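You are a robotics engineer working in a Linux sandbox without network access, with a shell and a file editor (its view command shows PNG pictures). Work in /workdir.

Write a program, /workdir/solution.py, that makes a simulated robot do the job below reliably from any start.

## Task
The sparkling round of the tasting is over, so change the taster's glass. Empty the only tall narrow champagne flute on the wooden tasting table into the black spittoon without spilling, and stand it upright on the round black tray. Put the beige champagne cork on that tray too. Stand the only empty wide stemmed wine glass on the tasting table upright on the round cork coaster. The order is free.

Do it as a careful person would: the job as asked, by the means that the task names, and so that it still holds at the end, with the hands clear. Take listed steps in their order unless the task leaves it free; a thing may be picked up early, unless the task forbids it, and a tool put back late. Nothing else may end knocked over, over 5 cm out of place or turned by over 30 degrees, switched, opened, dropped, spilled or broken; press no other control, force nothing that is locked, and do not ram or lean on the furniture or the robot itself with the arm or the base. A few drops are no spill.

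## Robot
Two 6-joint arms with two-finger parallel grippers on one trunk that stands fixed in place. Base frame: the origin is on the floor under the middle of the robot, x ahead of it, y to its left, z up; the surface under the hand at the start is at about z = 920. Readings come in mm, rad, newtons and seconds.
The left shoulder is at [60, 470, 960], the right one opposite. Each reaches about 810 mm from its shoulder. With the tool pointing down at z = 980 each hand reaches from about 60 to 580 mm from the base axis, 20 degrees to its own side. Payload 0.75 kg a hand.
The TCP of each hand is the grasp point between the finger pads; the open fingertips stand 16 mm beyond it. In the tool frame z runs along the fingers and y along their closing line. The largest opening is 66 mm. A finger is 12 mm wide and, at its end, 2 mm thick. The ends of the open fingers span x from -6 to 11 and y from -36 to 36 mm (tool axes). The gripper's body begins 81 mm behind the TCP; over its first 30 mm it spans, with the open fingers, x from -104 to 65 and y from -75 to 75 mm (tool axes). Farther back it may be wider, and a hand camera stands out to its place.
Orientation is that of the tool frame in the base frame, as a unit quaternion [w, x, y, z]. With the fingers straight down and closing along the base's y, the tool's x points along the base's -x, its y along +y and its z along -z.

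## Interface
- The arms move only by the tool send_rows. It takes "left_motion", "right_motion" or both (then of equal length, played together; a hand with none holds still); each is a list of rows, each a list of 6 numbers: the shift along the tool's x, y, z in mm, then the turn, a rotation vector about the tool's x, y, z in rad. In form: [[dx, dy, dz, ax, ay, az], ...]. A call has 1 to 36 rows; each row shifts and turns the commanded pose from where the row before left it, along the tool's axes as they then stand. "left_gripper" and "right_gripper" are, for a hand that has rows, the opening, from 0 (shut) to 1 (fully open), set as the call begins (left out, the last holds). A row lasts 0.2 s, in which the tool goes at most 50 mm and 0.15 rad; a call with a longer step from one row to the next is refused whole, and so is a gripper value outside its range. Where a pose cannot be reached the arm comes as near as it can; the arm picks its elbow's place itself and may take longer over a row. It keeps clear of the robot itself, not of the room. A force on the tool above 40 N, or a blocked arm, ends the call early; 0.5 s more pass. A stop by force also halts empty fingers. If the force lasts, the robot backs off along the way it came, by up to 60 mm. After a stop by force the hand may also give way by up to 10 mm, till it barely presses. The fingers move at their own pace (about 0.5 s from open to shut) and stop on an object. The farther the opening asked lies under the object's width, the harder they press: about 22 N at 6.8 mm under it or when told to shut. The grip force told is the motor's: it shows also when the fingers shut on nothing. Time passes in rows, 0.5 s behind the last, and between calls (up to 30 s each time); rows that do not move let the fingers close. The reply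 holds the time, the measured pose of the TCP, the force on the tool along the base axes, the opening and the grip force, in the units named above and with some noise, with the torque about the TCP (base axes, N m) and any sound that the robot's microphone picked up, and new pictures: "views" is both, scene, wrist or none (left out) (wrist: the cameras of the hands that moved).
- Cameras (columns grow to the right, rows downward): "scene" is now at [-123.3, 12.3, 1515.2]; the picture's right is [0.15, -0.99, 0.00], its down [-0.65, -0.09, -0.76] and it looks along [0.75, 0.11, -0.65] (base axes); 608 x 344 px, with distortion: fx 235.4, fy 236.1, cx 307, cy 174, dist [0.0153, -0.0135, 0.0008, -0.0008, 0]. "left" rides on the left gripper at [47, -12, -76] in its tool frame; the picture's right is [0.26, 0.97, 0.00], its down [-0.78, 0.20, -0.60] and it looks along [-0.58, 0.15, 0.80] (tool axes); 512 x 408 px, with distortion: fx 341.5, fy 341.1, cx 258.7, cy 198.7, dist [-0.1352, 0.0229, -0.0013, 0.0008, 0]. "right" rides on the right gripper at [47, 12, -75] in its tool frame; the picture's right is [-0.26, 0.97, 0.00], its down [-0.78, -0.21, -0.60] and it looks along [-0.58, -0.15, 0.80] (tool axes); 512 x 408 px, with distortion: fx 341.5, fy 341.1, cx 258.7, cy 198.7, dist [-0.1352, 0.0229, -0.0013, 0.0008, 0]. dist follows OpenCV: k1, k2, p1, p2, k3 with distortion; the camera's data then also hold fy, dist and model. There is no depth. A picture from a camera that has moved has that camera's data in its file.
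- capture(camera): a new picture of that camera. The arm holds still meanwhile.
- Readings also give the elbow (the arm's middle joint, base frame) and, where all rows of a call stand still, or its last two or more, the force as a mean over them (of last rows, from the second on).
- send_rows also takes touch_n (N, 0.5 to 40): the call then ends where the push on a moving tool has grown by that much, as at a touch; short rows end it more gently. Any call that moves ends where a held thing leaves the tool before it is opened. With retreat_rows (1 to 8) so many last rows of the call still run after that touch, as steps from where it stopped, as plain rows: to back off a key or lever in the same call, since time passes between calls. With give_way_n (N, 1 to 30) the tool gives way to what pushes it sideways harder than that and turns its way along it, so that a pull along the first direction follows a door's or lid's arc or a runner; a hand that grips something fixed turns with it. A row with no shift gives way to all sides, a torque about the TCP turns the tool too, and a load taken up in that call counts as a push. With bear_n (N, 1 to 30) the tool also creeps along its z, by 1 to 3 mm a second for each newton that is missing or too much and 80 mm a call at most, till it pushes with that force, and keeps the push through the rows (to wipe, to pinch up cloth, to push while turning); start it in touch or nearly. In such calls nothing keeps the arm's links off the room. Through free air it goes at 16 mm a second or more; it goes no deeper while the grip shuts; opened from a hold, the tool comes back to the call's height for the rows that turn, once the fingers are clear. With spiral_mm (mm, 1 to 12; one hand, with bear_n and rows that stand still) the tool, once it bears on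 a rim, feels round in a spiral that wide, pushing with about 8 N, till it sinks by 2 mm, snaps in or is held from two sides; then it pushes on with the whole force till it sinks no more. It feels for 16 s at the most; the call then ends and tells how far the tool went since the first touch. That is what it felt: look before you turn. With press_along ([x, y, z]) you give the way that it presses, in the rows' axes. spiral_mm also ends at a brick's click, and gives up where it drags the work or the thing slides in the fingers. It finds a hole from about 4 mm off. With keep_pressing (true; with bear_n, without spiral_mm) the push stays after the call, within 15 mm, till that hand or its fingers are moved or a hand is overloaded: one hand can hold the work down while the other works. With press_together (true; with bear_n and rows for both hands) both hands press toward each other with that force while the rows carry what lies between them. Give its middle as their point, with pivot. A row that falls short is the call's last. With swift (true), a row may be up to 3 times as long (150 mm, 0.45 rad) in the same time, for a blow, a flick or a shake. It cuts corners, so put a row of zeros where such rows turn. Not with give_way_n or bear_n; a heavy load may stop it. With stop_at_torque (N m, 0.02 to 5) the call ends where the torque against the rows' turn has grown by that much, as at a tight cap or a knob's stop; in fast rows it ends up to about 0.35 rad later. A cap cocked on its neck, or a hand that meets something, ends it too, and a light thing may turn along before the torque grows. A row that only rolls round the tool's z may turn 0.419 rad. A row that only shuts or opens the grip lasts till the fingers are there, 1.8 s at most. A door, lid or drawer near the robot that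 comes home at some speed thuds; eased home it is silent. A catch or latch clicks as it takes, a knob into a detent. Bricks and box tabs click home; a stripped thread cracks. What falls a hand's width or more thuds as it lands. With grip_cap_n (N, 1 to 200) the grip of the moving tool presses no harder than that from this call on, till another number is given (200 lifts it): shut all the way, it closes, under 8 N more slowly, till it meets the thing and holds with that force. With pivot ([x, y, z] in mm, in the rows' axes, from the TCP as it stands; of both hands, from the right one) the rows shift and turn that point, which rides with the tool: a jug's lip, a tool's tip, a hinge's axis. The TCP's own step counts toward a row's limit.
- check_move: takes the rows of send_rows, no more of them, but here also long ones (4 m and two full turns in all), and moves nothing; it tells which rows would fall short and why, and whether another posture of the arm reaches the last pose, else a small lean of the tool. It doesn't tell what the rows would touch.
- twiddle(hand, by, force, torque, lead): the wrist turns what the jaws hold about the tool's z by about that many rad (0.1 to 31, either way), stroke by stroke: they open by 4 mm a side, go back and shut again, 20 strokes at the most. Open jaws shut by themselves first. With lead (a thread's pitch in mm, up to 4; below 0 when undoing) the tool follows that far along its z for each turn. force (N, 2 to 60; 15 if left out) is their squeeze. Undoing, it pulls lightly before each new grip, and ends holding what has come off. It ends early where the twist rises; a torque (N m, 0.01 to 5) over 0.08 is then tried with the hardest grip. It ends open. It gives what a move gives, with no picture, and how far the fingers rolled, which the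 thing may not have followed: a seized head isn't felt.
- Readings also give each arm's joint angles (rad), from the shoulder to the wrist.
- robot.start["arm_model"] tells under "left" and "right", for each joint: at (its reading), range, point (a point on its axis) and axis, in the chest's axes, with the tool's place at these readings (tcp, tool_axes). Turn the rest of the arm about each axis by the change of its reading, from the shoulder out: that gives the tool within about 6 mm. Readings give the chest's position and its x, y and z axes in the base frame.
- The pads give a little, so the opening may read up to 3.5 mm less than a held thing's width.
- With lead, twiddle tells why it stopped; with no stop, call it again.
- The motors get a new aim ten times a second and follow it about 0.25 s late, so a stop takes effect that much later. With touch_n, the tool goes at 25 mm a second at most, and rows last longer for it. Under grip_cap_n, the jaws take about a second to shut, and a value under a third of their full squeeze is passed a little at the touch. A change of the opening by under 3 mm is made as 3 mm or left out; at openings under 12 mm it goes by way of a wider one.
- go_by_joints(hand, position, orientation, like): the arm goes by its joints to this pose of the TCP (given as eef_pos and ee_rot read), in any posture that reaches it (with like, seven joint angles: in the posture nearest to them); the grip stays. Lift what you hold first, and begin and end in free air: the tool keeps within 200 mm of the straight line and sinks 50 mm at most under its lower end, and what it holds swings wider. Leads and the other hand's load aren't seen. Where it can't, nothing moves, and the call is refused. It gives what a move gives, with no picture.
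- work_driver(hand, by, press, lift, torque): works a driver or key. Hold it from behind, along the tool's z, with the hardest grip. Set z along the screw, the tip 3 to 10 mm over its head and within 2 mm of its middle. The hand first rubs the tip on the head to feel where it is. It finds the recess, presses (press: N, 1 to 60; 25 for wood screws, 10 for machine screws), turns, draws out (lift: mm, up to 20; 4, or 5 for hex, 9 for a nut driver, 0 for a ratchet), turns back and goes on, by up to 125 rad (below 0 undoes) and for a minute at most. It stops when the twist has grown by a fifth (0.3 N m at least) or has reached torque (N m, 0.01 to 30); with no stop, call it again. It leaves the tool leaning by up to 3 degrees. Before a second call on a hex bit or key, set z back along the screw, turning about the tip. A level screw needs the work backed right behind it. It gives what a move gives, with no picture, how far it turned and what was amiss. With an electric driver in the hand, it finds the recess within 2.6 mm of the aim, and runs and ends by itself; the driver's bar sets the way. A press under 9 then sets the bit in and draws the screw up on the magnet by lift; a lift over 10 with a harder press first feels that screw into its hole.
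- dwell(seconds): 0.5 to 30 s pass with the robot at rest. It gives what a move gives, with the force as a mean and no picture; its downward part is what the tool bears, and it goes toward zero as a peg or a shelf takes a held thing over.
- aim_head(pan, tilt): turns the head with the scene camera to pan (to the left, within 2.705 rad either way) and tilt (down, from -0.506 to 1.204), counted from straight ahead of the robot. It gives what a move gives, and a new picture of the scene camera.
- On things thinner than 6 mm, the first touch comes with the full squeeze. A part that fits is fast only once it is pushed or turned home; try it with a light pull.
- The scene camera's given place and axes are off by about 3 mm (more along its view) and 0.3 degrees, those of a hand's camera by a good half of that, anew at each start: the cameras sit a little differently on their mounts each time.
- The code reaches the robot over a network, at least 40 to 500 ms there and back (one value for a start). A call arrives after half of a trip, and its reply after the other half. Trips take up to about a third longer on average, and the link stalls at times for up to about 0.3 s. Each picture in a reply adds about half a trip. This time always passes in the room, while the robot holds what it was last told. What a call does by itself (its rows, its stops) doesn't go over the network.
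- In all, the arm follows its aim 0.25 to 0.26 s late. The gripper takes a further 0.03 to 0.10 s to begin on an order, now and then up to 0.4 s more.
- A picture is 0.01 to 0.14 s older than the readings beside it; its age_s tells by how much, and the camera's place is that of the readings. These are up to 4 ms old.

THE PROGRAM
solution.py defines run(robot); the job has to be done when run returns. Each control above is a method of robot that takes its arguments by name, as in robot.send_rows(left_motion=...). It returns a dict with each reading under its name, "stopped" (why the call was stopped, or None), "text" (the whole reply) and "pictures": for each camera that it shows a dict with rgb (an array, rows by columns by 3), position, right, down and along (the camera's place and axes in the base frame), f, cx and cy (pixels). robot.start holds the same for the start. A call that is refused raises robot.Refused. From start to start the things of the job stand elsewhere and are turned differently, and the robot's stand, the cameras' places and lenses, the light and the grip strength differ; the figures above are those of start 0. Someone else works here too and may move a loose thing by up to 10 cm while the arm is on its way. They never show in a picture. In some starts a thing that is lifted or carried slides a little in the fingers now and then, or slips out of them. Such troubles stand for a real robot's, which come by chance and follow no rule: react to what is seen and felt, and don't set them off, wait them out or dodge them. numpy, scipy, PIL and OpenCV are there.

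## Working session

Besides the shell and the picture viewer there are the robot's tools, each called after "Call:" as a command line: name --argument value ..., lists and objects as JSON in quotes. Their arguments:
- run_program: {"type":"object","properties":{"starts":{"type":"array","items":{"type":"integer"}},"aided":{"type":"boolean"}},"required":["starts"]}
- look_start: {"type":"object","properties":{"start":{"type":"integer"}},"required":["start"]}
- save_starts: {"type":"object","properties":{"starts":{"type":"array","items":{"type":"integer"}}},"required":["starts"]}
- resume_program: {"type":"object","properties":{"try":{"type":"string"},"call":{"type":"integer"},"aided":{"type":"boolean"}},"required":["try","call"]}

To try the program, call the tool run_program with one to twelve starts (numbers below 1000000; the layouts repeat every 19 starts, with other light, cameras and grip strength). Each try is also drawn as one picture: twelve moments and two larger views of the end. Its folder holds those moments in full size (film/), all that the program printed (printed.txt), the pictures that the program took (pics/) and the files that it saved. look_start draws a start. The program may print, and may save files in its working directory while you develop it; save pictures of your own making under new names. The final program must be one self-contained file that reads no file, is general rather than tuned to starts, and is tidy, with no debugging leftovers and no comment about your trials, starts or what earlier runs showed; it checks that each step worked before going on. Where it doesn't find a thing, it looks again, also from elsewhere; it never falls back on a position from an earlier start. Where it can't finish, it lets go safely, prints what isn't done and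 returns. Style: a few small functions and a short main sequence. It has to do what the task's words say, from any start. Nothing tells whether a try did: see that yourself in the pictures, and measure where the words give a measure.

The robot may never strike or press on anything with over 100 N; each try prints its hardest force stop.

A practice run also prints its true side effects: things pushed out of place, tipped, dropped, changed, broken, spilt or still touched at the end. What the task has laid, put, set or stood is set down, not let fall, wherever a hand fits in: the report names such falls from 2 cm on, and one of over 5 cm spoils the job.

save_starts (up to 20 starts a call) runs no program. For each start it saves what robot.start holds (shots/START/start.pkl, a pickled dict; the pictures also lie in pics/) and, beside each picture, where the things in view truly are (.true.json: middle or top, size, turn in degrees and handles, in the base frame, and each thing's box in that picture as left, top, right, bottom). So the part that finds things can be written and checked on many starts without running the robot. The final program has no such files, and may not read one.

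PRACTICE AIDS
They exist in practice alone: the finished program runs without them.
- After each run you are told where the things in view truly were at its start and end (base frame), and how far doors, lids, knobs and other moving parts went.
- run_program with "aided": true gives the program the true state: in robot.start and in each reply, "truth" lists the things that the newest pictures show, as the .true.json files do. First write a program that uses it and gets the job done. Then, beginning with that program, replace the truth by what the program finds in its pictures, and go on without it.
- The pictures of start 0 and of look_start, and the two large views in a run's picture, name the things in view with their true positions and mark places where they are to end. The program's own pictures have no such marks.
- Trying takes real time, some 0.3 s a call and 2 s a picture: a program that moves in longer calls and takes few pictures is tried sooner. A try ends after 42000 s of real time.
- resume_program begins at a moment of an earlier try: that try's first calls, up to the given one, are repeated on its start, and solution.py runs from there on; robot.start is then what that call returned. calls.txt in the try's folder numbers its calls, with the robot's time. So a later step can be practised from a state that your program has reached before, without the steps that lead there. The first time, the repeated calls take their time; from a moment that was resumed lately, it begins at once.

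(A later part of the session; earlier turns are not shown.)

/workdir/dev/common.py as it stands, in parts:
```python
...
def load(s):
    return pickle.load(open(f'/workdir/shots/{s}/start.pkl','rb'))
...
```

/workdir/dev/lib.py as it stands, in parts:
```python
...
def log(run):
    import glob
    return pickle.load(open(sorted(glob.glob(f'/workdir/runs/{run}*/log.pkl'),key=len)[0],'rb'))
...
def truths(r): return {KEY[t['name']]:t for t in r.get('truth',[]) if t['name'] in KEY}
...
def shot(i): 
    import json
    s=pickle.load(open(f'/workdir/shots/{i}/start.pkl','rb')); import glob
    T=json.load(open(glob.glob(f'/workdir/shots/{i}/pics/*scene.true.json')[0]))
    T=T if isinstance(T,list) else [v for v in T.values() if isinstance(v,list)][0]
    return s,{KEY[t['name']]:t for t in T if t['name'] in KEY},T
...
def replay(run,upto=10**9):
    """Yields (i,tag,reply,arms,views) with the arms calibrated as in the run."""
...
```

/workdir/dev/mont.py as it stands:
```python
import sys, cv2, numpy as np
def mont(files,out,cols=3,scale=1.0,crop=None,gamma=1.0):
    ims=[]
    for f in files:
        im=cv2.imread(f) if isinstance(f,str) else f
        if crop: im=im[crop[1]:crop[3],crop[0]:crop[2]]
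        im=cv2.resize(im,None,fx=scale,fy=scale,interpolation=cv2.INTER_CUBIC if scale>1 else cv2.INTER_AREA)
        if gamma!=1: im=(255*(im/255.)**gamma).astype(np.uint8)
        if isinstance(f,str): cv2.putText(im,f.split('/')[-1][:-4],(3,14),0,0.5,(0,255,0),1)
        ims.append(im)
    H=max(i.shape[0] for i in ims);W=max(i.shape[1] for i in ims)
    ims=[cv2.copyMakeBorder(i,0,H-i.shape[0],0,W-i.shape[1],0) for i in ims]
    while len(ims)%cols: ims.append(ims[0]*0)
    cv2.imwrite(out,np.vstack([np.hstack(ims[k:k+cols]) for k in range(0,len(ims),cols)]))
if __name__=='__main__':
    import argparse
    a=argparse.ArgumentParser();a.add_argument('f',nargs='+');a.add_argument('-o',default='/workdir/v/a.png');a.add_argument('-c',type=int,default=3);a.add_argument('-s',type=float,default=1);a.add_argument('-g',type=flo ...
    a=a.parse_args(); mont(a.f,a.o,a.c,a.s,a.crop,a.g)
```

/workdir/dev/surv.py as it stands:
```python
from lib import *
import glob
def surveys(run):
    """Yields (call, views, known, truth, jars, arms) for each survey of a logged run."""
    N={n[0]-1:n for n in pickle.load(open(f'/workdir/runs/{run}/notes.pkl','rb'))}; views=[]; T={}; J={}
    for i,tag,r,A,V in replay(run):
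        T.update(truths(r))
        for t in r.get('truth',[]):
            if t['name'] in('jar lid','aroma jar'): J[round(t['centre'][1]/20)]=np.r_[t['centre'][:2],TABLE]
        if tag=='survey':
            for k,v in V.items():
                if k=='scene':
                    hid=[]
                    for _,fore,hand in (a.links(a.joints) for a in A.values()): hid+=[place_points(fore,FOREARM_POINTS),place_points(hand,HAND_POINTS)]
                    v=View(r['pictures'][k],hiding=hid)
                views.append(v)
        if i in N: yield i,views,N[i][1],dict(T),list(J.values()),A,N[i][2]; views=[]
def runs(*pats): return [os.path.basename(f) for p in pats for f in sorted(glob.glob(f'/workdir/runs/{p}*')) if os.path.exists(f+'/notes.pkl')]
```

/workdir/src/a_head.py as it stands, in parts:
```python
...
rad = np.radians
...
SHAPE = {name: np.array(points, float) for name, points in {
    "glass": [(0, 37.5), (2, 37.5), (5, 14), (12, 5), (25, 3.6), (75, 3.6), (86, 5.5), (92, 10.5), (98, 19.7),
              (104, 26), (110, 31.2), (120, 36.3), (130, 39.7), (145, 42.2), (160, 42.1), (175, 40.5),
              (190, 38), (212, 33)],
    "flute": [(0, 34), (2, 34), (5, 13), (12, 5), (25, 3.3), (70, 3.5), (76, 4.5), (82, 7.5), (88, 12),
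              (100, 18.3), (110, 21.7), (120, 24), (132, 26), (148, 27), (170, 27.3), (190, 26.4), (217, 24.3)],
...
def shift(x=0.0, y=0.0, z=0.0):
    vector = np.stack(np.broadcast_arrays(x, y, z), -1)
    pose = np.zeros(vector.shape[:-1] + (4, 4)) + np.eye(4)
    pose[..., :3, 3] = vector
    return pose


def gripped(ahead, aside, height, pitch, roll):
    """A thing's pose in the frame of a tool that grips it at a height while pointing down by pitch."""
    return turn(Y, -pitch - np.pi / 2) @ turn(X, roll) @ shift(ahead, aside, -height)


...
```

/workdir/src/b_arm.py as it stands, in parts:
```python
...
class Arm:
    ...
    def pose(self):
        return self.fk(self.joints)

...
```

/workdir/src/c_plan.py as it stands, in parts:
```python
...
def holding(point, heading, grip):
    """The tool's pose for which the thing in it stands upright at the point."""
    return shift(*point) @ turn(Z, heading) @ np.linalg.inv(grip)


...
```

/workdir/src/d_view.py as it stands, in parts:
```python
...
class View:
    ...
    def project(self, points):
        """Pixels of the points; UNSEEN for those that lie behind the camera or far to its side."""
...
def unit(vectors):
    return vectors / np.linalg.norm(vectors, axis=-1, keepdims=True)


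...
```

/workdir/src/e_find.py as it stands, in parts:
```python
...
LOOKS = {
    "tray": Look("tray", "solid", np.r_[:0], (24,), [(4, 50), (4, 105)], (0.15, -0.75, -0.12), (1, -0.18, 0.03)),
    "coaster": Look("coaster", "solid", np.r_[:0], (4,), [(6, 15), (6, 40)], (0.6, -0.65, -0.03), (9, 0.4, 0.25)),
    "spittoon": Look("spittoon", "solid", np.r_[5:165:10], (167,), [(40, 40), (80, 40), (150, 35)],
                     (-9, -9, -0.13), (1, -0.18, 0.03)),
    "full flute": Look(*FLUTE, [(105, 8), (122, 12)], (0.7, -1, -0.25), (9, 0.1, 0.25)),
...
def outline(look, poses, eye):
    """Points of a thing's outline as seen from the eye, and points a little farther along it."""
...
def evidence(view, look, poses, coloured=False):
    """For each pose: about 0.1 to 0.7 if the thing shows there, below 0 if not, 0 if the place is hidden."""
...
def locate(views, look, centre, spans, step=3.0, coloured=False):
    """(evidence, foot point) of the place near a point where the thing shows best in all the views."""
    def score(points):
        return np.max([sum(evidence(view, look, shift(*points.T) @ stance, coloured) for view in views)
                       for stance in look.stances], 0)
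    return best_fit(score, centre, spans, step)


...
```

```bash
cd /workdir; cat src/d_view.py src/e_find.py
```

```text
# ---------------------------------------------------------------- pictures and calibration

UNSEEN = -999

# Postures (degrees, for the left arm) in which the hand's camera sees the room ahead or the table.
FACING_ROOM = [(-60, -120, 95, 90, 90, 45), (-60, -120, 95, 75, 30, -160), (-10, -120, 95, 0, 55, 0),
               (40, -120, 95, -90, 30, -135), (40, -120, 95, -90, 90, -15)]
FACING_TABLE = np.array([(10, -125, 95, 0, 48, 160), (-15, -125, 95, 0, 48, 160), (-42, -120, 92, 0, 45, 160),
                         (-30, -120, 92, 0, 65, 160), (5, -120, 92, 0, 68, 160)])
FACING_TABLE_NEARER = FACING_TABLE + (-12, 13, -10, 0, 4, 0)


class View:
    """A picture with its camera; a hand's camera is placed by that arm's calibration."""

    def __init__(self, picture, arm=None, hiding=()):
        self.rgb, self.arm = np.asarray(picture["rgb"], np.uint8), arm
        self.lens = np.array([[picture["f"], 0, picture["cx"]], [0, picture["fy"], picture["cy"]], [0, 0, 1]])
        self.distortion = np.array(picture["dist"], float)
        self.mount = np.eye(4)
        self.mount[:3] = np.transpose([picture[key] for key in ("right", "down", "along", "position")])
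        self.clear = np.ones(self.rgb.shape[:2], np.uint8)
        if arm:
            self.reading = arm.reading
            self.mount = np.linalg.inv(arm.fk(arm.reading)) @ self.mount
            self.clear[self.fingers(arm.width)] = 0
        for points in hiding:
            pixels = self.project(points)
            if (pixels[:, 0] != UNSEEN).any():
                cv2.fillConvexPoly(self.clear, cv2.convexHull(pixels[pixels[:, 0] != UNSEEN].astype(np.int32)), 0)
        self.clear = cv2.erode(self.clear, np.ones((7, 7)))

    @property
    def pose(self):
        return self.arm.fk(self.reading + self.arm.offset) @ self.mount if self.arm else self.mount

    def project(self, points):
        """Pixels of the points; UNSEEN for those that lie behind the camera or far to its side."""
        pose = self.pose
        x, y, z = np.moveaxis((points - pose[:3, 3]) @ pose[:3, :3], -1, 0)
        x, y = x / z.clip(1), y / z.clip(1)
        (k1, k2, p1, p2, _), rr = self.distortion, x * x + y * y
        scale = 1 + k1 * rr + k2 * rr * rr + 2 * (p1 * y + p2 * x)
        pixels = np.stack([x * scale + p2 * rr, y * scale + p1 * rr], -1) * np.diag(self.lens)[:2] + self.lens[:2, 2]
        return np.where((rr < 3)[..., None], pixels, UNSEEN)

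    def rays(self, pixels):
        """Unit rays through the pixels, in the camera's axes."""
        flat = cv2.undistortPoints(np.array(pixels, float).reshape(-1, 1, 2), self.lens, self.distortion)[:, 0]
        return unit(np.c_[flat, np.ones(len(flat))]).reshape(np.shape(pixels)[:-1] + (3,))

    def fingers(self, width):
        """Mask of the pixels that show the camera's own hand."""
        rays = self.rays(np.dstack(np.indices(self.clear.shape)[::-1])) @ self.mount[:3, :3].T
        mask = np.zeros(self.clear.shape, bool)
        for x in (22, 12, 8, 4, 0, -6):
            _, y, z = np.moveaxis(self.mount[:3, 3] + rays * (x - self.mount[0, 3]) / rays[..., :1].clip(max=-1e-3), -1, 0)
            mask |= (z < (18 if x < 20 else -25)) & (np.abs(y) > width / 2 - 1) & (np.abs(y) < width / 2 + 22 - z)
        return mask

    def sample(self, image, pixels):
        flat = np.resize(pixels.astype(np.float32), (pixels.size // 2000 + 1, 1000, 2))
        values = cv2.remap(image, flat, None, cv2.INTER_LINEAR).reshape((-1,) + image.shape[2:])
        return values[:pixels.size // 2].reshape(pixels.shape[:-1] + image.shape[2:])

    @cached_property
    def colours(self):
        """Per pixel log brightness, warmth and greenness."""
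        r, g, b = np.log(cv2.GaussianBlur(self.rgb.astype(np.float32), (0, 0), 0.7) + 9).transpose(2, 0, 1)
        return np.dstack([(r + g + b) / 3, r - b, g - (r + b) / 2])

    def edge_field(self, weights):
        """Per pixel the cosine and sine of twice the edge's direction, weak edges fading to zero,
        and how well a line that isn't there would match the edges round it by chance."""
        image = self.colours * np.float32(weights)
        gx, gy = cv2.Scharr(image, -1, 1, 0), cv2.Scharr(image, -1, 0, 1)
        xx, yy, xy = (cv2.GaussianBlur(part.sum(2), (0, 0), 1.0) for part in (gx * gx, gy * gy, gx * gy))
        field = np.dstack([yy - xx, -2 * xy]) / (xx + yy + 1)[..., None]
        return np.dstack([field, 0.04 + 0.33 * cv2.GaussianBlur(np.linalg.norm(field, axis=2) ** 3, (0, 0), 4)])

    @cached_property
    def edges(self):
        """Clear glass shows by faint edges in brightness alone, solid things by edges in colour too."""
        return {"clear": self.edge_field((3.2, 0, 0)), "solid": self.edge_field((1.3, 3.8, 2.5))}

    @cached_property
    def tones(self):
        """The colours as against the table's; None if too little of the table is seen."""
        pixels = self.project(grid((450, 0, TABLE), (180, 450, 0), 10))
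        table = self.sample(self.colours, pixels)[self.sample(self.clear, pixels) > 0]
        return self.colours - np.median(table, 0) if len(table) > 100 else None

    def straight_edges(self):
        """Straight edges as pairs of unit rays to their ends, in the camera's axes, and their lengths."""
        grey = (255 * (cv2.cvtColor(self.rgb, cv2.COLOR_RGB2GRAY) / 255) ** 0.6).astype(np.uint8)
        found = cv2.createLineSegmentDetector().detect(cv2.undistort(grey, self.lens, self.distortion))[0]
        ends = np.zeros((1, 2, 2)) if found is None else found.reshape(-1, 2, 2)
        lengths = np.linalg.norm(ends[:, 0] - ends[:, 1], axis=1)
        rays = unit(np.dstack([ends, np.ones((len(ends), 2))]) @ np.linalg.inv(self.lens).T)
        keep = (lengths > 18) & (self.sample(self.clear, self.project(place_points(self.pose, 99 * rays.sum(1)))) > 0)
        return rays[keep], lengths[keep]


def grid(centre, spans, step):
    axes = [c + np.arange(-(span // step), span // step + 1) * step for c, span in zip(centre, spans)]
    return np.stack(np.meshgrid(*axes, indexing="ij"), -1).reshape(-1, len(axes))


def unit(vectors):
    return vectors / np.linalg.norm(vectors, axis=-1, keepdims=True)


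def hand_view(arm, hiding=()):
    return View(arm.send([[0.0] * 6], views="wrist")["pictures"][arm.name], arm, hiding)


def views_from(arm, postures, hiding=()):
    """Pictures by the hand's camera from these postures; the arm ends parked."""
    views = []
    for posture in postures:
        arm.swing(rad(posture) * arm.mirror)
        views.append(hand_view(arm, hiding))
    arm.park(1)
    return views


def facing(arm, point):
    """The posture in which the hand's camera sees a point of the table between the fingers."""
    x, y, _ = point - arm.shoulder
    return np.clip(np.degrees(np.arctan2(y * arm.side, x)) + 12, -48, 30), -125, 95, 0, 46, 160


def bulk(arm):
    """Points round the forearm and round the hand, which hide what lies behind them."""
    _, fore, hand = arm.links(arm.joints)
    return [place_points(fore, FOREARM_POINTS), place_points(hand, HAND_POINTS)]


def scene_view(robot, hiding):
    return View(robot.aim_head(pan=0.1, tilt=0.7)["pictures"]["scene"], hiding=hiding)


def calibrate(arm, views):
    """Finds the joint offsets for which the edges in the arm's pictures run along the room's axes."""
    edges = [(view, *view.straight_edges()) for view in views]
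    prior = np.diag(rad([1, 0.4, 0.4, 3, 3, 3]) ** -2.0)
    for slack in np.geomspace(0.06, 0.004, 24):
        normal, gradient = prior.copy(), prior @ arm.offset
        for view, rays, lengths in edges:
            rays = rays @ view.pose[:3, :3].T
            planes = unit(np.cross(rays[:, 0], rays[:, 1]))
            gain = 1 / np.sqrt(1 - unit(rays.sum(1)) ** 2).clip(0.25)
            axis = np.abs(planes * gain).argmin(1)
            gain = np.choose(axis, gain.T)
            miss, slope = np.choose(axis, planes.T) * gain, np.cross(planes, np.eye(3)[axis]) * gain[:, None]
            noise = np.hypot(slack, 0.35 / lengths)
            weight = 1 / (noise + miss ** 2 / (4 * noise)) ** 2
            evidence = slope.T @ (slope * weight[:, None])
            discount = np.linalg.inv(np.eye(3) + evidence * rad(0.35) ** 2)
            q = view.reading + arm.offset
            axes = step_between(arm.fk(q), arm.fk(q + 1e-4 * np.eye(6)))[1] @ arm.fk(q)[:3, :3].T / 1e-4
            normal += axes @ discount @ evidence @ axes.T
            gradient += axes @ discount @ slope.T @ (weight * miss)
        arm.offset = arm.offset - np.linalg.solve(normal, gradient)


# ---------------------------------------------------------------- finding the things

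# What a thing shows: heights of its side outline and of its round edges, points (height, radius)
# of its body, and the bounds of the body's brightness, warmth and greenness against the table.
Look = namedtuple("Look", "shape edges sides rings body low high stances", defaults=[np.eye(4)[None]])
SEEN_THROUGH = [(3, 18), (3, 27)], (-0.35, -0.5, -0.12), (0.8, 0.2, 0.12)
CORK = "cork", "solid", np.r_[3:27:5, 32:44:4], (0, 44), [(12, 4), (36, 7)], (0.5, -0.45, 0.04), (9, 0.7, 0.3)
FLUTE = "flute", "clear", np.r_[25:70:15, 82:215:6], (1, 217)
LOOKS = {
    "tray": Look("tray", "solid", np.r_[:0], (24,), [(4, 50), (4, 105)], (0.15, -0.75, -0.12), (1, -0.18, 0.03)),
    "coaster": Look("coaster", "solid", np.r_[:0], (4,), [(6, 15), (6, 40)], (0.6, -0.65, -0.03), (9, 0.4, 0.25)),
    "spittoon": Look("spittoon", "solid", np.r_[5:165:10], (167,), [(40, 40), (80, 40), (150, 35)],
                     (-9, -9, -0.13), (1, -0.18, 0.03)),
    "full flute": Look(*FLUTE, [(105, 8), (122, 12)], (0.7, -1, -0.25), (9, 0.1, 0.25)),
    "flute": Look(*FLUTE, *SEEN_THROUGH),
    "glass": Look("glass", "clear", np.r_[20:80:15, 92:210:6], (1, 212), *SEEN_THROUGH),
    "cork": Look(*CORK),
    "fallen cork": Look(*CORK, shift(z=15) @ turn(Z, rad(np.r_[:360:20])) @ turn(Y, rad(85)) @ shift(z=-24)),
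    "jar": Look("jar", "solid", np.r_[5:50:5], (67,), [(67, 6), (67, 14)], (0.4, -0.3, 0.05), (9, 1.2, 0.5)),
}
CLEARLY = {"tray": 0.5, "coaster": 0.5, "spittoon": 0.4, "full flute": 0.3, "flute": 0.22, "glass": 0.17,
           "cork": 0.2, "fallen cork": 0.26, "jar": 0.25}
SEARCHES = [["tray"], ["coaster"], ["spittoon"], ["full flute"], ["glass"], ["flute"], ["cork", "fallen cork"]]
HELD_FLUTE = LOOKS["flute"]._replace(sides=np.r_[70:215:2.5], rings=(217,))


def outline(look, poses, eye):
    """Points of a thing's outline as seen from the eye, and points a little farther along it."""
    profile = SHAPE[look.shape].T
    x, y, z = np.einsum("nji,nj->in", poses[:, :3, :3], eye - poses[:, :3, 3])[..., None]
    around = np.linspace(0, 2 * np.pi, 24, endpoint=False)
    for nudge in (-0.5, 0.5):
        heights = look.sides + 3 * nudge
        below, radii, above = (np.interp(heights + step, *profile) for step in (-5, 0, 5))
        slopes = (above - below) / 10 * (look.shape != "cork")
        grazing = np.arccos(((radii - slopes * (heights - z)) / np.hypot(x, y)).clip(-1, 1))
        rings = np.tile(around + nudge / 9, (len(poses), len(look.rings)))
        angles = np.arctan2(y, x) + np.hstack([grazing, -grazing, rings])
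        heights = np.r_[heights, heights, np.repeat(look.rings, len(around))] + 0 * angles
        radii = np.interp(heights, *profile)
        yield place_points(poses, np.dstack([radii * np.cos(angles), radii * np.sin(angles), heights]))


def colour_match(view, look, poses):
    """The share of the thing's visible body that has its colour, and the share that is visible."""
    pixels = view.project(place_points(poses, ring_points(look.body, 6)))
    tones, seen = view.sample(view.tones, pixels), view.sample(view.clear, pixels)
    matches = ((tones > look.low) & (tones < look.high)).all(-1) * seen
    return matches.sum(1) / seen.sum(1).clip(3), seen.mean(1)


def evidence(view, look, poses, coloured=False):
    """For each pose: about 0.1 to 0.7 if the thing shows there, below 0 if not, 0 if the place is hidden."""
    colour, seen = np.ones((2, len(poses)))
    if np.any(coloured) and view.tones is not None:
        colour, seen = np.where(coloured, colour_match(view, look, poses), 1)
    scores, likely = -0.1 * seen, np.flatnonzero(colour > 0.35)
    for part in (likely[first:first + 1000] for first in range(0, len(likely), 1000)):
        a, b = (view.project(points) for points in outline(look, poses[part], view.pose[:3, 3]))
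        (u, v), middle = np.moveaxis(b - a, -1, 0), (a + b) / 2
        edges = view.sample(view.edges[look.edges], middle)
        along = (edges[..., 0] * (u * u - v * v) + edges[..., 1] * 2 * u * v) / (u * u + v * v + 1e-9)
        support = along.clip(0) ** 3 * (1.4 * colour[part, None]).clip(max=1)
        scores[part] = ((support - edges[..., 2]) * view.sample(view.clear, middle)).mean(1)
    return scores


def best_fit(score, centre, spans, step):
    """(score, parameters) of the best fit near the given parameters, searched from coarse to fine."""
    points, free = grid(centre, spans, step), np.sign(spans)
    while True:
        scores = score(points)
        leaders = points[np.argsort(-scores)[:40]]
        if step < 0.5:
            return scores.max(), leaders[0]
        step /= 2
        points = np.unique(np.vstack([grid(leader, free * step, step) for leader in leaders]), axis=0)


def locate(views, look, centre, spans, step=3.0, coloured=False):
    """(evidence, foot point) of the place near a point where the thing shows best in all the views."""
    def score(points):
        return np.max([sum(evidence(view, look, shift(*points.T) @ stance, coloured) for view in views)
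                       for stance in look.stances], 0)
    return best_fit(score, centre, spans, step)


def supported(world, points):
    """The points, set down on the table, the tray or the coaster."""
    points = points * [1, 1, 0] + [0, 0, TABLE]
    for name in FLOOR.keys() & world.keys():
        points[apart(points, world[name]) < SHAPE[name][0, 1], 2] += FLOOR[name]
    return points


def evidence_map(views, name, world):
    """Places all over the table and the evidence for a thing there, none where another thing stands."""
    look, depth = LOOKS[name], 212 if name in JOBS else 280
    places = supported(world if name in JOBS else {}, grid((220 + depth, 0, 0), (depth, 600, 0), 4))
    coloured = (places[:, 2] == TABLE) | (name not in ("flute", "glass"))
    scores = np.max([sum(cv2.dilate(evidence(view, look, shift(*places.T) @ stance, coloured)
                                    .reshape(depth // 2 + 1, -1), np.ones((5, 5))).ravel() for view in views)
                     for stance in look.stances], 0)
    for other in world.keys() - {"jar", "coaster" if name == "glass" else None}:
        _, _, inner, outer, _ = cylinder(other, world[other])
        distance, foot = apart(places, world[other]), SHAPE[name][0, 1] - 8
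        scores[(distance > inner - foot) & (distance < outer + foot)] = -1
    return places, scores


def sightings(views, name, world, last=None):
    """(clearness, point) of the places where a thing shows, clearest first; its last place is favoured."""
    places, scores = evidence_map(views, name, world)
    if last is not None:
        scores[(apart(places, last) < 16) & (scores > 0.08)] += 0.2
    while scores.max() > CLEARLY[name]:
        place = places[scores.argmax()]
        yield scores.max() / CLEARLY[name], locate(views, LOOKS[name], place, (9, 9, 0))[1]
        scores[apart(places, place) < 45] = 0


def unseen(world):
    return sorted({look.shape for look in LOOKS.values()} - {LOOKS[name].shape for name in world})


def recognise(views, known):
    """Where the things stand, under the names of their states. Wine may look clear, so the flute
    counts as full until it is known to have been emptied."""
    world, last = {}, {LOOKS[name].shape: point for name, point in known.items()}
    for names in SEARCHES:
        found = [(*sighting, name) for name in names if LOOKS[name].shape in unseen(world)
                 for sighting in islice(sightings(views, name, world, last.get(LOOKS[name].shape)), 1)]
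        if found:
            _, point, name = max(found, key=lambda sighting: sighting[0])
            world["full flute" if name == "flute" and name not in known else name] = point
    return {**world, "jar": [point for _, point in sightings(views, "jar", world)]}


def survey(arms, known):
    """Looks over the table with all cameras, and again from elsewhere if a thing isn't found."""
    views = []
    for postures in (FACING_TABLE, FACING_TABLE_NEARER):
        views += [view for arm in arms for view in views_from(arm, postures)]
        views.append(scene_view(arms[0].robot, bulk(arms[0]) + bulk(arms[1])))
        world = recognise(views, known)
        if not unseen(world):
            break
    return world, views


def seen_by(arm, views, world):
    """The places as one arm's own camera tells them, which shares the errors of that arm's hand."""
    own, places = [view for view in views if view.arm is arm], {}
    for name in world.keys() - {"jar"}:
        score, point = locate(own, LOOKS[name], world[name], (12, 12, 0))
        places[name] = point if score > CLEARLY[name] else world[name]
    return places
```

```bash
cd /workdir; cat dev/tap.py dev/closeups.py; cat dev/lib.py; ls; ls tries 2>/dev/null | tail -30
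```

```text
import pickle, sys, time
np.set_printoptions(precision=0, suppress=True, linewidth=200)
KEY={'champagne flute':'flute','spittoon':'spittoon','round tray':'tray','champagne cork':'cork','white wine glass':'glass','coaster':'coaster'}
LOG=[]; TRUTH={}; NOTES=[]
def where():
    f=sys._getframe(2); names=[]; thing=''
    while f:
        n=f.f_code.co_name
        if n in('survey','fetch','lift','carry','check_hold','still_there','pour','set_down','withdraw','put_back','lower','grip','park'): names.append(n)
        if 'way' in f.f_locals and n=='do_job': thing=f.f_locals['way'].name
        f=f.f_back
    return (thing+' '+'/'.join(names[::-1])).strip() or 'calibrate'
class Tap:
    def __init__(s,robot): s.robot=robot; s.start=robot.start; s.Refused=robot.Refused; s.note('start','start',{},robot.start)
    def note(s,tag,name,kw,r):
        for t in r.get('truth',[]):
            if t['name'] in KEY:
                n=KEY[t['name']]
                if n in TRUTH and n not in tag and 'survey' not in tag and np.linalg.norm(np.subtract(t['centre'],TRUTH[n]['centre']))>8: print('EVENT',len(LOG),tag,n,TRUTH[n]['centre'],t['centre'],t['tilt'])
                TRUTH[n]=t
        LOG.append((tag,name,kw,r))
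    def __getattr__(s,name):
        def f(**kw):
            r=getattr(s.robot,name)(**kw); s.note(where(),name,kw,r); return r
        return f
def _wrap(name,after):
    inner=globals()[name]
    def outer(*a):
        out=inner(*a); after(out,*a); return out
    globals()[name]=outer
def _survey(w,arms,known):
    w=w[0]
    NOTES.append((len(LOG),dict(known),dict(w)))
    o=f"S{len(LOG)} j{len(w['jar'])}"
    for n,p in w.items():
        t=TRUTH.get(n.split()[-1])
        if n!='jar' and t and (apart(p,np.array(t['centre']))>5 or t['tilt']>8): o+=f" {n}{(p-t['centre'])[:2]}"+(f"t{t['tilt']}" if t['tilt']>8 else '')
    print(o,*unseen(w),'todo',*unfinished(w))
def _hold(d,way):
    t=TRUTH.get(way.name.split()[-1]); M=way.arm.pose
    if t:
        e=(M@way.grip@[0,0,SHAPE[way.name][-1,0]/2,1])[:3]-t['centre']
        if np.abs(e).max()>6 or t['tilt']>4 or d>8: print('  H',len(LOG),way.name,way.arm.name[0],e,'t',t['tilt'],'w',way.arm.width,'d',round(d))
def _there(ok,arms,way,world,name):
    if not ok: print('  MOVED',len(LOG),name,world[name][:2],TRUTH[name]['centre'])
_wrap('still_there',_there); _wrap('survey',_survey); _wrap('check_hold',_hold)
_run=run
def run(robot):
    try: _run(Tap(robot))
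    finally: pickle.dump(LOG,open('log.pkl','wb')); pickle.dump(NOTES,open('notes.pkl','wb')); print('calls',len(LOG),'cpu',round(time.process_time()))
from surv import *
out=[]
for run in runs(*sys.argv[2:]):
    S=[(i,views,T,W) for i,views,known,T,J,A,W in surveys(run)]; vs=[]; rec=None; TT={}
    for i,tag,r,A,V in replay(run):
        TT.update(truths(r))
        if tag.endswith('fetch') and V and 'fallen' not in tag:
            vs+=V.values(); name=tag[:-6]
            if len(vs)==2:
                _,views,T,W=[s for s in S if s[0]<i][-1]; a=vs[0].arm
                own=[v for v in views if v.arm and v.arm.name==a.name]; s2,q=locate(own,LOOKS[name],W[name],(12,12,0))
                rec=dict(run=run,name=name,views=vs,own=q,own_score=s2,pool=W[name],true=foot(TT[name.split()[-1]]),held=None); vs=[]
                if TT[name.split()[-1]]['tilt']<3: out.append(rec)
        elif tag.endswith('fetch/grip') and rec: rec['grip_pose']=rec['views'][0].arm.pose; rec['grip_true']=foot(TT[rec['name'].split()[-1]])
        elif tag.endswith('lift/check_hold') and rec and V: rec['held']=list(V.values())[0]; rec['held_true']=TT[rec['name'].split()[-1]]
        elif 'survey' in tag: vs=[]
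for rec in out:
    for v in rec['views']+[rec['held']]:
        if v is not None:
            for k in('colours','edges','tones'): v.__dict__.pop(k,None)
            v.arm.robot=None
pickle.dump(out,open(sys.argv[1],'wb'))
import sys,time,pickle; sys.path.insert(0,'/workdir/dev')
import common as C
from mont import mont
import os
exec(''.join(open(f'/workdir/src/{f}.py').read() for f in ('a_head','b_arm','c_plan','d_view','e_find','f_jobs') if os.path.exists(f'/workdir/src/{f}.py')))
class Fake: pass
def log(run):
    import glob
    return pickle.load(open(sorted(glob.glob(f'/workdir/runs/{run}*/log.pkl'),key=len)[0],'rb'))
def arms_of(start):
    r=Fake(); r.start=start; return {h:Arm(r,h) for h in('left','right')}
def read_pose(r,h):
    p,R=C.pose(r,h); T=np.eye(4); T[:3,:3]=R; T[:3,3]=p; return T
KEY={'champagne flute':'flute','spittoon':'spittoon','round tray':'tray','champagne cork':'cork','white wine glass':'glass','coaster':'coaster'}
def truths(r): return {KEY[t['name']]:t for t in r.get('truth',[]) if t['name'] in KEY}
def foot(t): return np.r_[t['centre'][:2],t['foot_top_z'][0]]
def shot(i): 
    import json
    s=pickle.load(open(f'/workdir/shots/{i}/start.pkl','rb')); import glob
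    T=json.load(open(glob.glob(f'/workdir/shots/{i}/pics/*scene.true.json')[0]))
    T=T if isinstance(T,list) else [v for v in T.values() if isinstance(v,list)][0]
    return s,{KEY[t['name']]:t for t in T if t['name'] in KEY},T
def draw(view,name,pose,half=60,s=4,im=None):
    a,b=outline(LOOKS[name],pose[None],view.pose[:3,3]); px=view.project((a+b)[0]/2); c=(px.max(0)+px.min(0))/2
    M=np.array([[s,0,s*(half-c[0])],[0,s,s*(half-c[1])]],float)
    im=cv2.warpAffine((255*(view.rgb[:,:,::-1]/255.)**.7).astype(np.uint8),M,(2*half*s,2*half*s),flags=cv2.INTER_CUBIC)
    for p in px@M[:,:2].T+M[:,2]: cv2.circle(im,tuple(np.round(p).astype(int)),1,(0,255,0),-1)
    return im
def replay(run,upto=10**9):
    """Yields (i,tag,reply,arms,views) with the arms calibrated as in the run."""
    L=log(run); A=arms_of(L[0][3]); cal={h:[] for h in A}
    for i,(tag,name,kw,r) in enumerate(L[:upto+1]):
        V={}
        for a in A.values(): a.read(r)
        for k,p in r.get('pictures',{}).items():
            V[k]=View(p,A.get(k))
            if k in A and tag=='calibrate':
                cal[k].append(V[k])
                if len(cal[k])==len(FACING_ROOM): calibrate(A[k],cal[k]); A[k].cal=cal[k]
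        yield i,tag,r,A,V
dev
pics
runs
shots
solution.py
src
src_old
start0
v
```

```bash
cd /workdir/dev; ls ../runs; cat > gl.py <<'E'
from lib import *
import glob
np.set_printoptions(precision=1,suppress=True,linewidth=200)
for f in sorted(glob.glob('/workdir/runs/0[12]*/log.pkl')):
    run=f.split('/')[-2]
    if int(run[:3])<17: continue
    TT={}; 
    seq=[]
    for i,tag,r,A,V in replay(run):
        TT.update(truths(r))
        if tag.startswith('glass') and V and ('check_hold' in tag) and 'glass' in truths(r):
            h=list(V)[0]; a=A[h]; t=TT['glass']
            g=np.linalg.inv(holding(np.zeros(3),0,gripped(0,0,42,rad(23),0)))
            M=a.pose@g   # frame of ideal glass foot
            e=np.linalg.inv(M)@np.r_[t['centre'],1]
            seq.append((tag.split()[1][:5],(e[:3]-[0,0,106]).round(1),t['tilt'],a.width))
    print(run,*seq)
E
python3 gl.py
```

```text
002_start0
003_start18
003_start9
004_start9
005_start9
008_start0
009_start0
010_start1
010_start2
010_start3
010_start4
011_start100
011_start101
011_start102
011_start103
011_start104
011_start105
011_start106
012_start102
013_start100
014_start100
015_start1
015_start102
015_start107
015_start108
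016_start108
017_start0
017_start102
017_start108
018_start1
018_start10
018_start15
018_start17
018_start2
018_start3
018_start4
018_start9
019_start10
019_start2
019_start5
019_start6
019_start8
019_start9
020_start10
021_start10
021_start11
021_start2
021_start5
021_start7
021_start8
022_start12
022_start13
022_start14
022_start16
023_start1
023_start18
023_start3
023_start4
017_start0 ('lift/', array([ 4.7, -3.5,  4.6]), 0, 7.4) ('carry', array([ 4.2, -2.7,  4.4]), 1, 7.4)
017_start102 ('lift/', array([-1.8,  4.5, -2.8]), 0, 6.8) ('carry', array([-2.2,  2.7, -2. ]), 1, 6.8)
017_start108 ('lift/', array([6.1, 0.9, 3.5]), 0, 7.4) ('carry', array([6.5, 1.3, 4.2]), 0, 7.4)
018_start1 ('lift/', array([ 2.7, -5.8, -1.6]), 1, 7.1) ('carry', array([ 4.3, -4.6, -0.7]), 1, 7.1)
018_start10
018_start15 ('lift/', array([-1.6,  6.1, -3.4]), 0, 5.8) ('carry', array([-2.5,  5.3, -2.3]), 1, 5.8)
018_start17 ('lift/', array([12. , -0.7, -0.6]), 0, 7.0) ('carry', array([12.6,  0.5, -0.9]), 0, 7.0)
018_start2
018_start3 ('lift/', array([3.5, 0.4, 0.8]), 0, 7.0) ('carry', array([3.7, 0.6, 1.4]), 0, 7.0)
018_start4 ('lift/', array([1. , 3. , 4.3]), 1, 7.2) ('carry', array([5.2, 5.7, 3.3]), 1, 7.2) ('lift/', array([ 2.1,  6. , -1.9]), 0, 7.0) ('carry', array([ 1.9,  5.4, -2.5]), 0, 7.0)
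018_start9
019_start10
019_start2
019_start5
019_start6 ('lift/', array([14.2,  2.3,  0.8]), 1, 7.0) ('carry', array([11.7,  7.6, -0.2]), 0, 7.0)
019_start8 ('lift/', array([-2.7, 11.3, -3.9]), 1, 7.0) ('carry', array([-4.5,  7. , -6.2]), 1, 7.4)
019_start9 ('lift/', array([2. , 0.3, 2.1]), 1, 6.3) ('carry', array([ 1.8, -0.8, -1.5]), 2, 5.9)
021_start10 ('lift/', array([4.7, 2.9, 2.5]), 0, 6.9) ('carry', array([4.8, 2. , 1.7]), 1, 7.1)
021_start11 ('lift/', array([ 6.7, -2.7, -0.3]), 1, 7.2) ('carry', array([ 7.4, -2.8, -0.9]), 1, 7.2)
021_start2 ('lift/', array([12.3, -1.1,  2.3]), 0, 7.1) ('carry', array([13.4,  1.9,  1.5]), 0, 7.1)
021_start5 ('lift/', array([ 2.4,  0.8, -3.5]), 1, 7.2) ('carry', array([ 3.9, -0.4, -5. ]), 1, 7.2)
021_start7 ('lift/', array([-2. ,  4.9, -2.9]), 0, 6.9) ('carry', array([-3.5,  2.4, -2. ]), 0, 6.9)
021_start8 ('lift/', array([-7. ,  9.7, -0.6]), 0, 7.0) ('carry', array([-9.3,  5.1, -0.1]), 1, 7.0)
022_start12 ('lift/', array([ 13.9,  -1. , -38.8]), 3, 7.2) ('carry', array([ 14.3,   0.3, -38.3]), 3, 7.2)
022_start13 ('lift/', array([-118.3,  237.7, -306.7]), 26, 0.0)
022_start14 ('lift/', array([ 109.5,   -3.8, -156.9]), 59, 0.0)
022_start16 ('lift/', array([  8.9,  -0.1, -42.4]), 4, 7.0) ('carry', array([  8.2,   0.6, -42.1]), 3, 7.0)
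023_start1 ('lift/', array([ 5. , -6.2, -2.4]), 1, 7.1) ('carry', array([ 7.8, -4.6, -2.4]), 1, 7.1) ('carry', array([ 7.6, -4.5, -2.3]), 1, 6.8)
023_start18 ('lift/', array([ 14.1,   0.2, -32.6]), 1, 7.1)
023_start3 ('lift/', array([ 5.9, -0.6, -7.2]), 0, 7.0) ('carry', array([ 5.3, -1.3, -6.5]), 0, 7.0) ('carry', array([ 6. , -1. , -5.7]), 1, 7.0)
023_start4 ('lift/', array([-4.7,  2.8,  0.3]), 1, 5.9) ('carry', array([-3.4,  3.5, -0.7]), 1, 5.9) ('carry', array([-1. ,  4.7, -1.1]), 1, 5.6)
```

```bash
cd /workdir/dev; cat > gl2.py <<'E'
from lib import *
np.set_printoptions(precision=1,suppress=True,linewidth=200)
for i in range(0,19,3):
    s,T,_=shot(i); print(i,{k:T[k]['size'] for k in T})
R=pickle.load(open('/tmp/c1.pkl','rb'))+pickle.load(open('/tmp/c2.pkl','rb'))
for nm in ('glass','full flute'):
  for r in R:
    if r['name']!=nm: continue
    d=r['views'][1].pose[:3,3]-r['own']; d[2]=0; d=-unit(d); B=np.array([d,np.cross([0,0,1],d),[0,0,1]])
    s,p=locate(r['views'],LOOKS[nm],r['own'],(24,24,6),2)
    s0,p0=locate(r['views'],LOOKS[nm],r['own'],(24,24,0),2)
    print(r['run'],nm,'close-own',B@(p-r['own']),round(s,2),'z fixed',B@(p0-r['own']),round(s0,2),'own-true',B@(r['own']-r['true']),round(r['own_score'],2))
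E
python3 gl2.py
```

```text
0 {'flute': [68.0, 68.0, 217.0], 'spittoon': [144.0, 140.0, 167.0], 'tray': [290.0, 290.0, 24.0], 'cork': [32.0, 32.0, 48.0], 'glass': [86.0, 84.0, 212.0], 'coaster': [100.0, 100.0, 6.0]}
3 {'flute': [68.0, 68.0, 217.0], 'spittoon': [144.0, 140.0, 167.0], 'tray': [290.0, 290.0, 24.0], 'cork': [32.0, 32.0, 48.0], 'glass': [86.0, 84.0, 212.0], 'coaster': [100.0, 100.0, 6.0]}
6 {'flute': [68.0, 68.0, 217.0], 'spittoon': [144.0, 140.0, 167.0], 'tray': [290.0, 290.0, 24.0], 'cork': [32.0, 32.0, 48.0], 'glass': [86.0, 84.0, 212.0], 'coaster': [100.0, 100.0, 6.0]}
9 {'flute': [68.0, 68.0, 217.0], 'spittoon': [144.0, 140.0, 167.0], 'tray': [290.0, 290.0, 24.0], 'cork': [32.0, 32.0, 48.0], 'glass': [86.0, 84.0, 212.0], 'coaster': [100.0, 100.0, 6.0]}
12 {'flute': [68.0, 68.0, 217.0], 'spittoon': [144.0, 140.0, 167.0], 'tray': [290.0, 290.0, 24.0], 'cork': [32.0, 32.0, 48.0], 'glass': [86.0, 84.0, 212.0], 'coaster': [100.0, 100.0, 6.0]}
15 {'flute': [68.0, 68.0, 217.0], 'spittoon': [144.0, 140.0, 167.0], 'tray': [290.0, 290.0, 24.0], 'cork': [32.0, 32.0, 48.0], 'glass': [86.0, 84.0, 212.0], 'coaster': [100.0, 100.0, 6.0]}
18 {'flute': [68.0, 68.0, 217.0], 'spittoon': [144.0, 140.0, 167.0], 'tray': [290.0, 290.0, 24.0], 'cork': [32.0, 32.0, 48.0], 'glass': [86.0, 84.0, 212.0], 'coaster': [100.0, 100.0, 6.0]}
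017_start0 glass close-own [-6.4 -2.5 -6.5] 0.24 z fixed [-3.5 -2.4  0. ] 0.13 own-true [2.8 3.1 0. ] 0.37
017_start102 glass close-own [ 1.  -1.4  2.8] 0.24 z fixed [-0.3 -1.6  0. ] 0.15 own-true [ 1.6 -3.1  0. ] 0.44
017_start108 glass close-own [-6.3 -6.4 -5.2] 0.2 z fixed [-5.1 -6.6  0. ] 0.14 own-true [2.  3.6 0. ] 0.41
018_start1 glass close-own [-1.4  4.   3. ] 0.31 z fixed [2.9 4.7 0. ] 0.23 own-true [1.1 2.5 0. ] 0.42
018_start15 glass close-own [-1.5 -5.7  2.2] 0.2 z fixed [-3.3 -6.   0. ] 0.16 own-true [ 3.  -0.2  0. ] 0.24
018_start17 glass close-own [-4.8 -3.8  1.8] 0.25 z fixed [-5.  -4.1  0. ] 0.23 own-true [-6.1  4.2  0. ] 0.38
018_start3 glass close-own [-1.9 -0.   1.2] 0.39 z fixed [-1.2  0.3  0. ] 0.34 own-true [-0.8 -0.1  0. ] 0.44
018_start4 glass close-own [-2.5 -2.  -4.2] 0.26 z fixed [ 0.2 -2.6  0. ] 0.24 own-true [2.1 0.1 0. ] 0.49
018_start4 glass close-own [-1.4 -2.3  2.5] 0.37 z fixed [ 5.8 -0.2  0. ] 0.32 own-true [-0.4 -2.5  0. ] 0.16
019_start6 glass close-own [-6.5 -1.2  0.8] 0.21 z fixed [-7.  -1.4  0. ] 0.19 own-true [-5.3  0.1  0. ] 0.51
019_start8 glass close-own [-7.7  0.3  2. ] 0.16 z fixed [-8.6  0.4  0. ] 0.13 own-true [ 10.6 -12.1   0. ] 0.31
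019_start9 glass close-own [-4.   5.5 -3. ] 0.23 z fixed [-5.   6.5  0. ] 0.18 own-true [ 1.3 -6.5  0. ] 0.43
021_start10 glass close-own [-5.  -1.1 -1.2] 0.19 z fixed [-5.4 -0.7  0. ] 0.15 own-true [ 2.4 -1.2  0. ] 0.38
021_start11 glass close-own [-2.7 -0.3 -2. ] 0.35 z fixed [-1.  -0.9  0. ] 0.27 own-true [-0.9  3.6  0. ] 0.55
021_start2 glass close-own [-2.1  0.1 -3.5] 0.33 z fixed [-1.8  0.2  0. ] 0.32 own-true [-8.3  1.   0. ] 0.33
021_start5 glass close-own [-6.2 -2.9  3.2] 0.24 z fixed [-7.2 -3.2  0. ] 0.22 own-true [5.  0.7 0. ] 0.41
021_start7 glass close-own [-1.3  3.1  2.5] 0.22 z fixed [-3.4  3.3  0. ] 0.21 own-true [ 4.5 -7.6  0. ] 0.47
021_start8 glass close-own [ 0.2 -1.8  0.8] 0.16 z fixed [-1.2 -1.6  0. ] 0.15 own-true [ 9.1 -9.8  0. ] 0.33
022_start12 glass close-own [-4.  -2.6 -4. ] 0.35 z fixed [ 0.2 -1.4  0. ] 0.3 own-true [-1.8  2.8  0. ] 0.48
022_start13 glass close-own [-9.   2.1 -4.5] 0.22 z fixed [-7.1  2.3  0. ] 0.14 own-true [ 1.6 -2.5  0. ] 0.54
022_start14 glass close-own [-0.8  2.7 -2.2] 0.22 z fixed [-1.8  2.6  0. ] 0.19 own-true [ -1.8 -10.6   0. ] 0.36
022_start16 glass close-own [-2.4 -4.5  2.8] 0.22 z fixed [-4.2 -4.   0. ] 0.2 own-true [7.7 1.3 0. ] 0.5
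023_start1 glass close-own [-5.4  2.2  3. ] 0.32 z fixed [-9.8  0.9  0. ] 0.26 own-true [3.6 4.7 0. ] 0.4
023_start18 glass close-own [-6.5 -5.2  4. ] 0.19 z fixed [ 4.3 -6.1  0. ] 0.17 own-true [-3.4  5.6  0. ] 0.42
023_start3 glass close-own [-3.7  2.1  3.5] 0.39 z fixed [-3.5  1.4  0. ] 0.34 own-true [ 0.2 -0.6  0. ] 0.49
023_start4 glass close-own [ 1.1  1.4 -0.5] 0.25 z fixed [1.9 1.4 0. ] 0.23 own-true [ 3.6 -1.6  0. ] 0.42
017_start0 full flute close-own [-5.2  4.8  2.8] 0.42 z fixed [-6.2  4.8  0. ] 0.4 own-true [3.2 0.3 0. ] 0.64
017_start102 full flute close-own [ 5.8 -2.4  6.5] 0.4 z fixed [ 3.7 -2.4  0. ] 0.26 own-true [0.6 0.7 0. ] 0.61
017_start108 full flute close-own [-4.8 -5.9  1.8] 0.47 z fixed [-5.8 -5.9  0. ] 0.43 own-true [-2.  -7.2  0. ] 0.47
018_start1 full flute close-own [-3.2  1.9  0.5] 0.4 z fixed [-3.4  1.8  0. ] 0.39 own-true [ 4.3 -0.   0. ] 0.67
018_start10 full flute close-own [-5.7  0.9 -0.5] 0.36 z fixed [-5.2  0.9  0. ] 0.35 own-true [ 3.1 -2.2  0. ] 1.18
018_start15 full flute close-own [-1.  -5.2  1.2] 0.38 z fixed [-2.  -5.2  0. ] 0.35 own-true [5.6 0.1 0. ] 0.71
018_start17 full flute close-own [-1.9 -4.1  1. ] 0.39 z fixed [-2.6 -4.1  0. ] 0.37 own-true [-7.4 -0.5  0. ] 0.63
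018_start2 full flute close-own [-1.3  2.3  2.2] 0.4 z fixed [-3.6  2.5  0. ] 0.37 own-true [-2.3  3.7  0. ] 0.57
018_start3 full flute close-own [-5.7 -6.2 -0.5] 0.45 z fixed [-5.5 -6.2  0. ] 0.45 own-true [ 4.6 -1.4  0. ] 0.3
018_start4 full flute close-own [-1.7 -2.4 -2.8] 0.36 z fixed [-0.4 -2.2  0. ] 0.33 own-true [ 3.2 -0.3  0. ] 0.66
019_start6 full flute close-own [-5.4 -5.5 -4. ] 0.37 z fixed [-3.6 -5.7  0. ] 0.32 own-true [ 1.7 -0.6  0. ] 0.53
019_start8 full flute close-own [-0.5  0.6 -4. ] 0.38 z fixed [0.3 1.  0. ] 0.31 own-true [-2.4  0.9  0. ] 0.28
019_start9 full flute close-own [ 2.4  0.9 -5.2] 0.42 z fixed [7.9 2.6 0. ] 0.31 own-true [-3.6  1.2  0. ] 0.71
021_start10 full flute close-own [-4.3 -1.7  1.8] 0.35 z fixed [-5.8 -1.6  0. ] 0.34 own-true [ 3.6 -0.5  0. ] 0.68
021_start11 full flute close-own [-2.3 -6.3  0.8] 0.49 z fixed [-3.  -6.4  0. ] 0.47 own-true [-1.4  2.3  0. ] 0.18
021_start2 full flute close-own [-0.6 -4.5  2. ] 0.41 z fixed [-1.4 -4.6  0. ] 0.39 own-true [-3.8  8.5  0. ] 0.78
021_start5 full flute close-own [-5.5 -0.6  5.2] 0.39 z fixed [-8.2 -0.8  0. ] 0.29 own-true [5.4 1.2 0. ] 0.53
021_start7 full flute close-own [-1.9  2.3  1.2] 0.43 z fixed [-2.5  2.4  0. ] 0.41 own-true [ 7.2 -3.7  0. ] 0.78
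021_start8 full flute close-own [ 1.   1.7 -6.8] 0.35 z fixed [11.7 -0.6  0. ] 0.27 own-true [-3.   1.3  0. ] 0.28
022_start12 full flute close-own [ 1.2 -2.7  1. ] 0.42 z fixed [ 0.1 -2.6  0. ] 0.4 own-true [-1.6  4.2  0. ] 0.75
022_start13 full flute close-own [-6.6 -3.9 -0.5] 0.44 z fixed [-6.1 -3.9  0. ] 0.43 own-true [-1.1 -9.   0. ] 0.41
022_start14 full flute close-own [-3.6 -0.9  0.8] 0.43 z fixed [-4.1 -1.   0. ] 0.41 own-true [ 2.2 -7.1  0. ] 0.82
022_start16 full flute close-own [-0.1 -5.4  1.8] 0.41 z fixed [-1.3 -5.1  0. ] 0.36 own-true [6.1 4.8 0. ] 0.69
023_start1 full flute close-own [-4.8  2.8  2.5] 0.4 z fixed [-6.1  2.8  0. ] 0.37 own-true [ 6.5 -0.2  0. ] 0.72
023_start18 full flute close-own [-0.6 -6.5  7.8] 0.42 z fixed [-4.1 -6.7  0. ] 0.31 own-true [-5.2  7.3  0. ] 0.72
023_start3 full flute close-own [-5.6 -5.  -0.2] 0.46 z fixed [-5.6 -5.   0. ] 0.46 own-true [ 4.1 -1.2  0. ] 0.35
023_start4 full flute close-own [-0.8 -2.6  1.2] 0.33 z fixed [-0.5 -2.7  0. ] 0.32 own-true [ 2.8 -0.2  0. ] 0.82
023_start4 full flute close-own [15.1 -3.6  7.8] 0.22 z fixed [9.2 1.5 0. ] 0.17 own-true [-6.1 -4.6  0. ] 0.39
```

```bash
cd /workdir/dev; nproc; cat > gl3.py <<'E'
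from lib import *
np.set_printoptions(precision=1,suppress=True,linewidth=200)
R=[r for r in pickle.load(open('/tmp/c1.pkl','rb'))+pickle.load(open('/tmp/c2.pkl','rb')) if r['name']=='glass']
base=SHAPE['glass'].copy()
for r in R:
    d=r['views'][1].pose[:3,3]-r['own']; d[2]=0; d=-unit(d); r['B']=np.array([d,np.cross([0,0,1],d),[0,0,1]]); r['p']=r['own']
def fit(span=(12,12,6)):
    S=[]
    for r in R:
        s,r['p']=locate(r['views'],LOOKS['glass'],r['own'],span,2); S.append(s)
    E=np.array([r['B']@(r['p']-r['own']) for r in R]); return np.mean(S).round(3),E.mean(0),E.std(0)
def score():
    return np.mean([sum(evidence(v,LOOKS['glass'],shift(*r['p'])[None])[0] for v in r['views']) for r in R])
t=time.time()
for k in (1,1.02,1.04):
    SHAPE['glass'][6:,1]=base[6:,1]*k; print(k,*fit(),round(time.time()-t))
SHAPE['glass'][6:,1]=base[6:,1]*1.02; fit()
for it in range(3):
    for step in (0.8,0.4,0.2):
        for i in range(4,len(base)):
            r0=SHAPE['glass'][i,1]; c=[]
            for d in (-step,0,step): SHAPE['glass'][i,1]=r0+d; c.append((score(),d))
            SHAPE['glass'][i,1]=r0+max(c)[1]
    print(it,*fit(),SHAPE['glass'][:,1],round(time.time()-t))
E
python3 gl3.py
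```

```text
2
1 0.259 [-3.5 -0.8 -0. ] [2.7 3.  3.1] 5
1.02 0.265 [-1.8 -1.   1.3] [2.8 2.9 2.8] 8
1.04 0.263 [-0.  -1.1  1.3] [2.8 3.2 2.2] 10
0 0.273 [-1.9 -1.   1.5] [2.8 2.9 2.5] [37.5 37.5 14.   5.   3.6  4.   4.2 10.7 20.1 26.7 32.  37.6 40.7 43.  42.9 41.1 38.8 33.3] 18
1 0.282 [-1.7 -1.   1.7] [2.9 2.9 2.4] [37.5 37.5 14.   5.   3.8  4.   4.  12.1 21.5 26.9 32.6 38.  40.9 43.  42.9 41.1 38.8 33.3] 24
2 0.292 [-2.1 -1.   1.9] [2.7 3.  2.4] [37.5 37.5 14.   5.   3.8  4.   4.2 13.3 22.7 27.7 33.  38.4 40.9 43.2 42.9 41.1 38.8 33.3] 30
```

```bash
cd /workdir/dev; cat >> gl3.py <<'E'
for it in range(4):
    for step in (1.5,0.8,0.4,0.2):
        for i in range(4,len(base)):
            r0=SHAPE['glass'][i,1]; c=[]
            for d in (-step,0,step): SHAPE['glass'][i,1]=r0+d; c.append((score(),d))
            SHAPE['glass'][i,1]=r0+max(c)[1]
    print(it,*fit(),SHAPE['glass'][:,1],round(time.time()-t))
ims=[]
for r in R[:26:5]:
    v=r['views'][1]; a,b=outline(LOOKS['glass'],shift(*r['p'])[None],v.pose[:3,3]); px=v.project((a+b)[0]/2)
    im=np.ascontiguousarray((255*(v.rgb[:,:,::-1]/255.)**.7).astype(np.uint8))
    for p in px: cv2.circle(im,tuple(np.round(p).astype(int)),1,(0,255,0),-1)
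    ims.append(im)
cv2.imwrite('/workdir/v/g.png',np.vstack([np.hstack(ims[:3]),np.hstack(ims[3:6])]))
E
python3 gl3.py | tail -4
```

```text
0 0.293 [-2.1 -1.   1.9] [2.6 3.  2.3] [37.5 37.5 14.   5.   3.8  4.   3.6 13.5 22.9 28.1 33.2 38.4 40.9 43.2 42.9 41.1 38.8 33.3] 38
1 0.293 [-2.1 -1.   1.9] [2.7 3.  2.4] [37.5 37.5 14.   5.   3.8  4.   3.2 13.7 23.1 28.1 33.2 38.4 40.9 43.2 42.9 41.1 38.8 33.3] 45
2 0.294 [-2.  -0.9  2. ] [2.7 3.  2.3] [37.5 37.5 14.   5.   3.8  4.   2.6 14.5 23.3 28.1 33.2 38.4 40.9 43.2 42.9 41.1 38.8 33.3] 52
3 0.295 [-2. -1.  2.] [2.7 3.  2.2] [37.5 37.5 14.   5.   3.8  4.   2.4 14.9 23.3 28.1 33.4 38.4 40.9 43.2 42.9 41.1 38.8 33.3] 59
```

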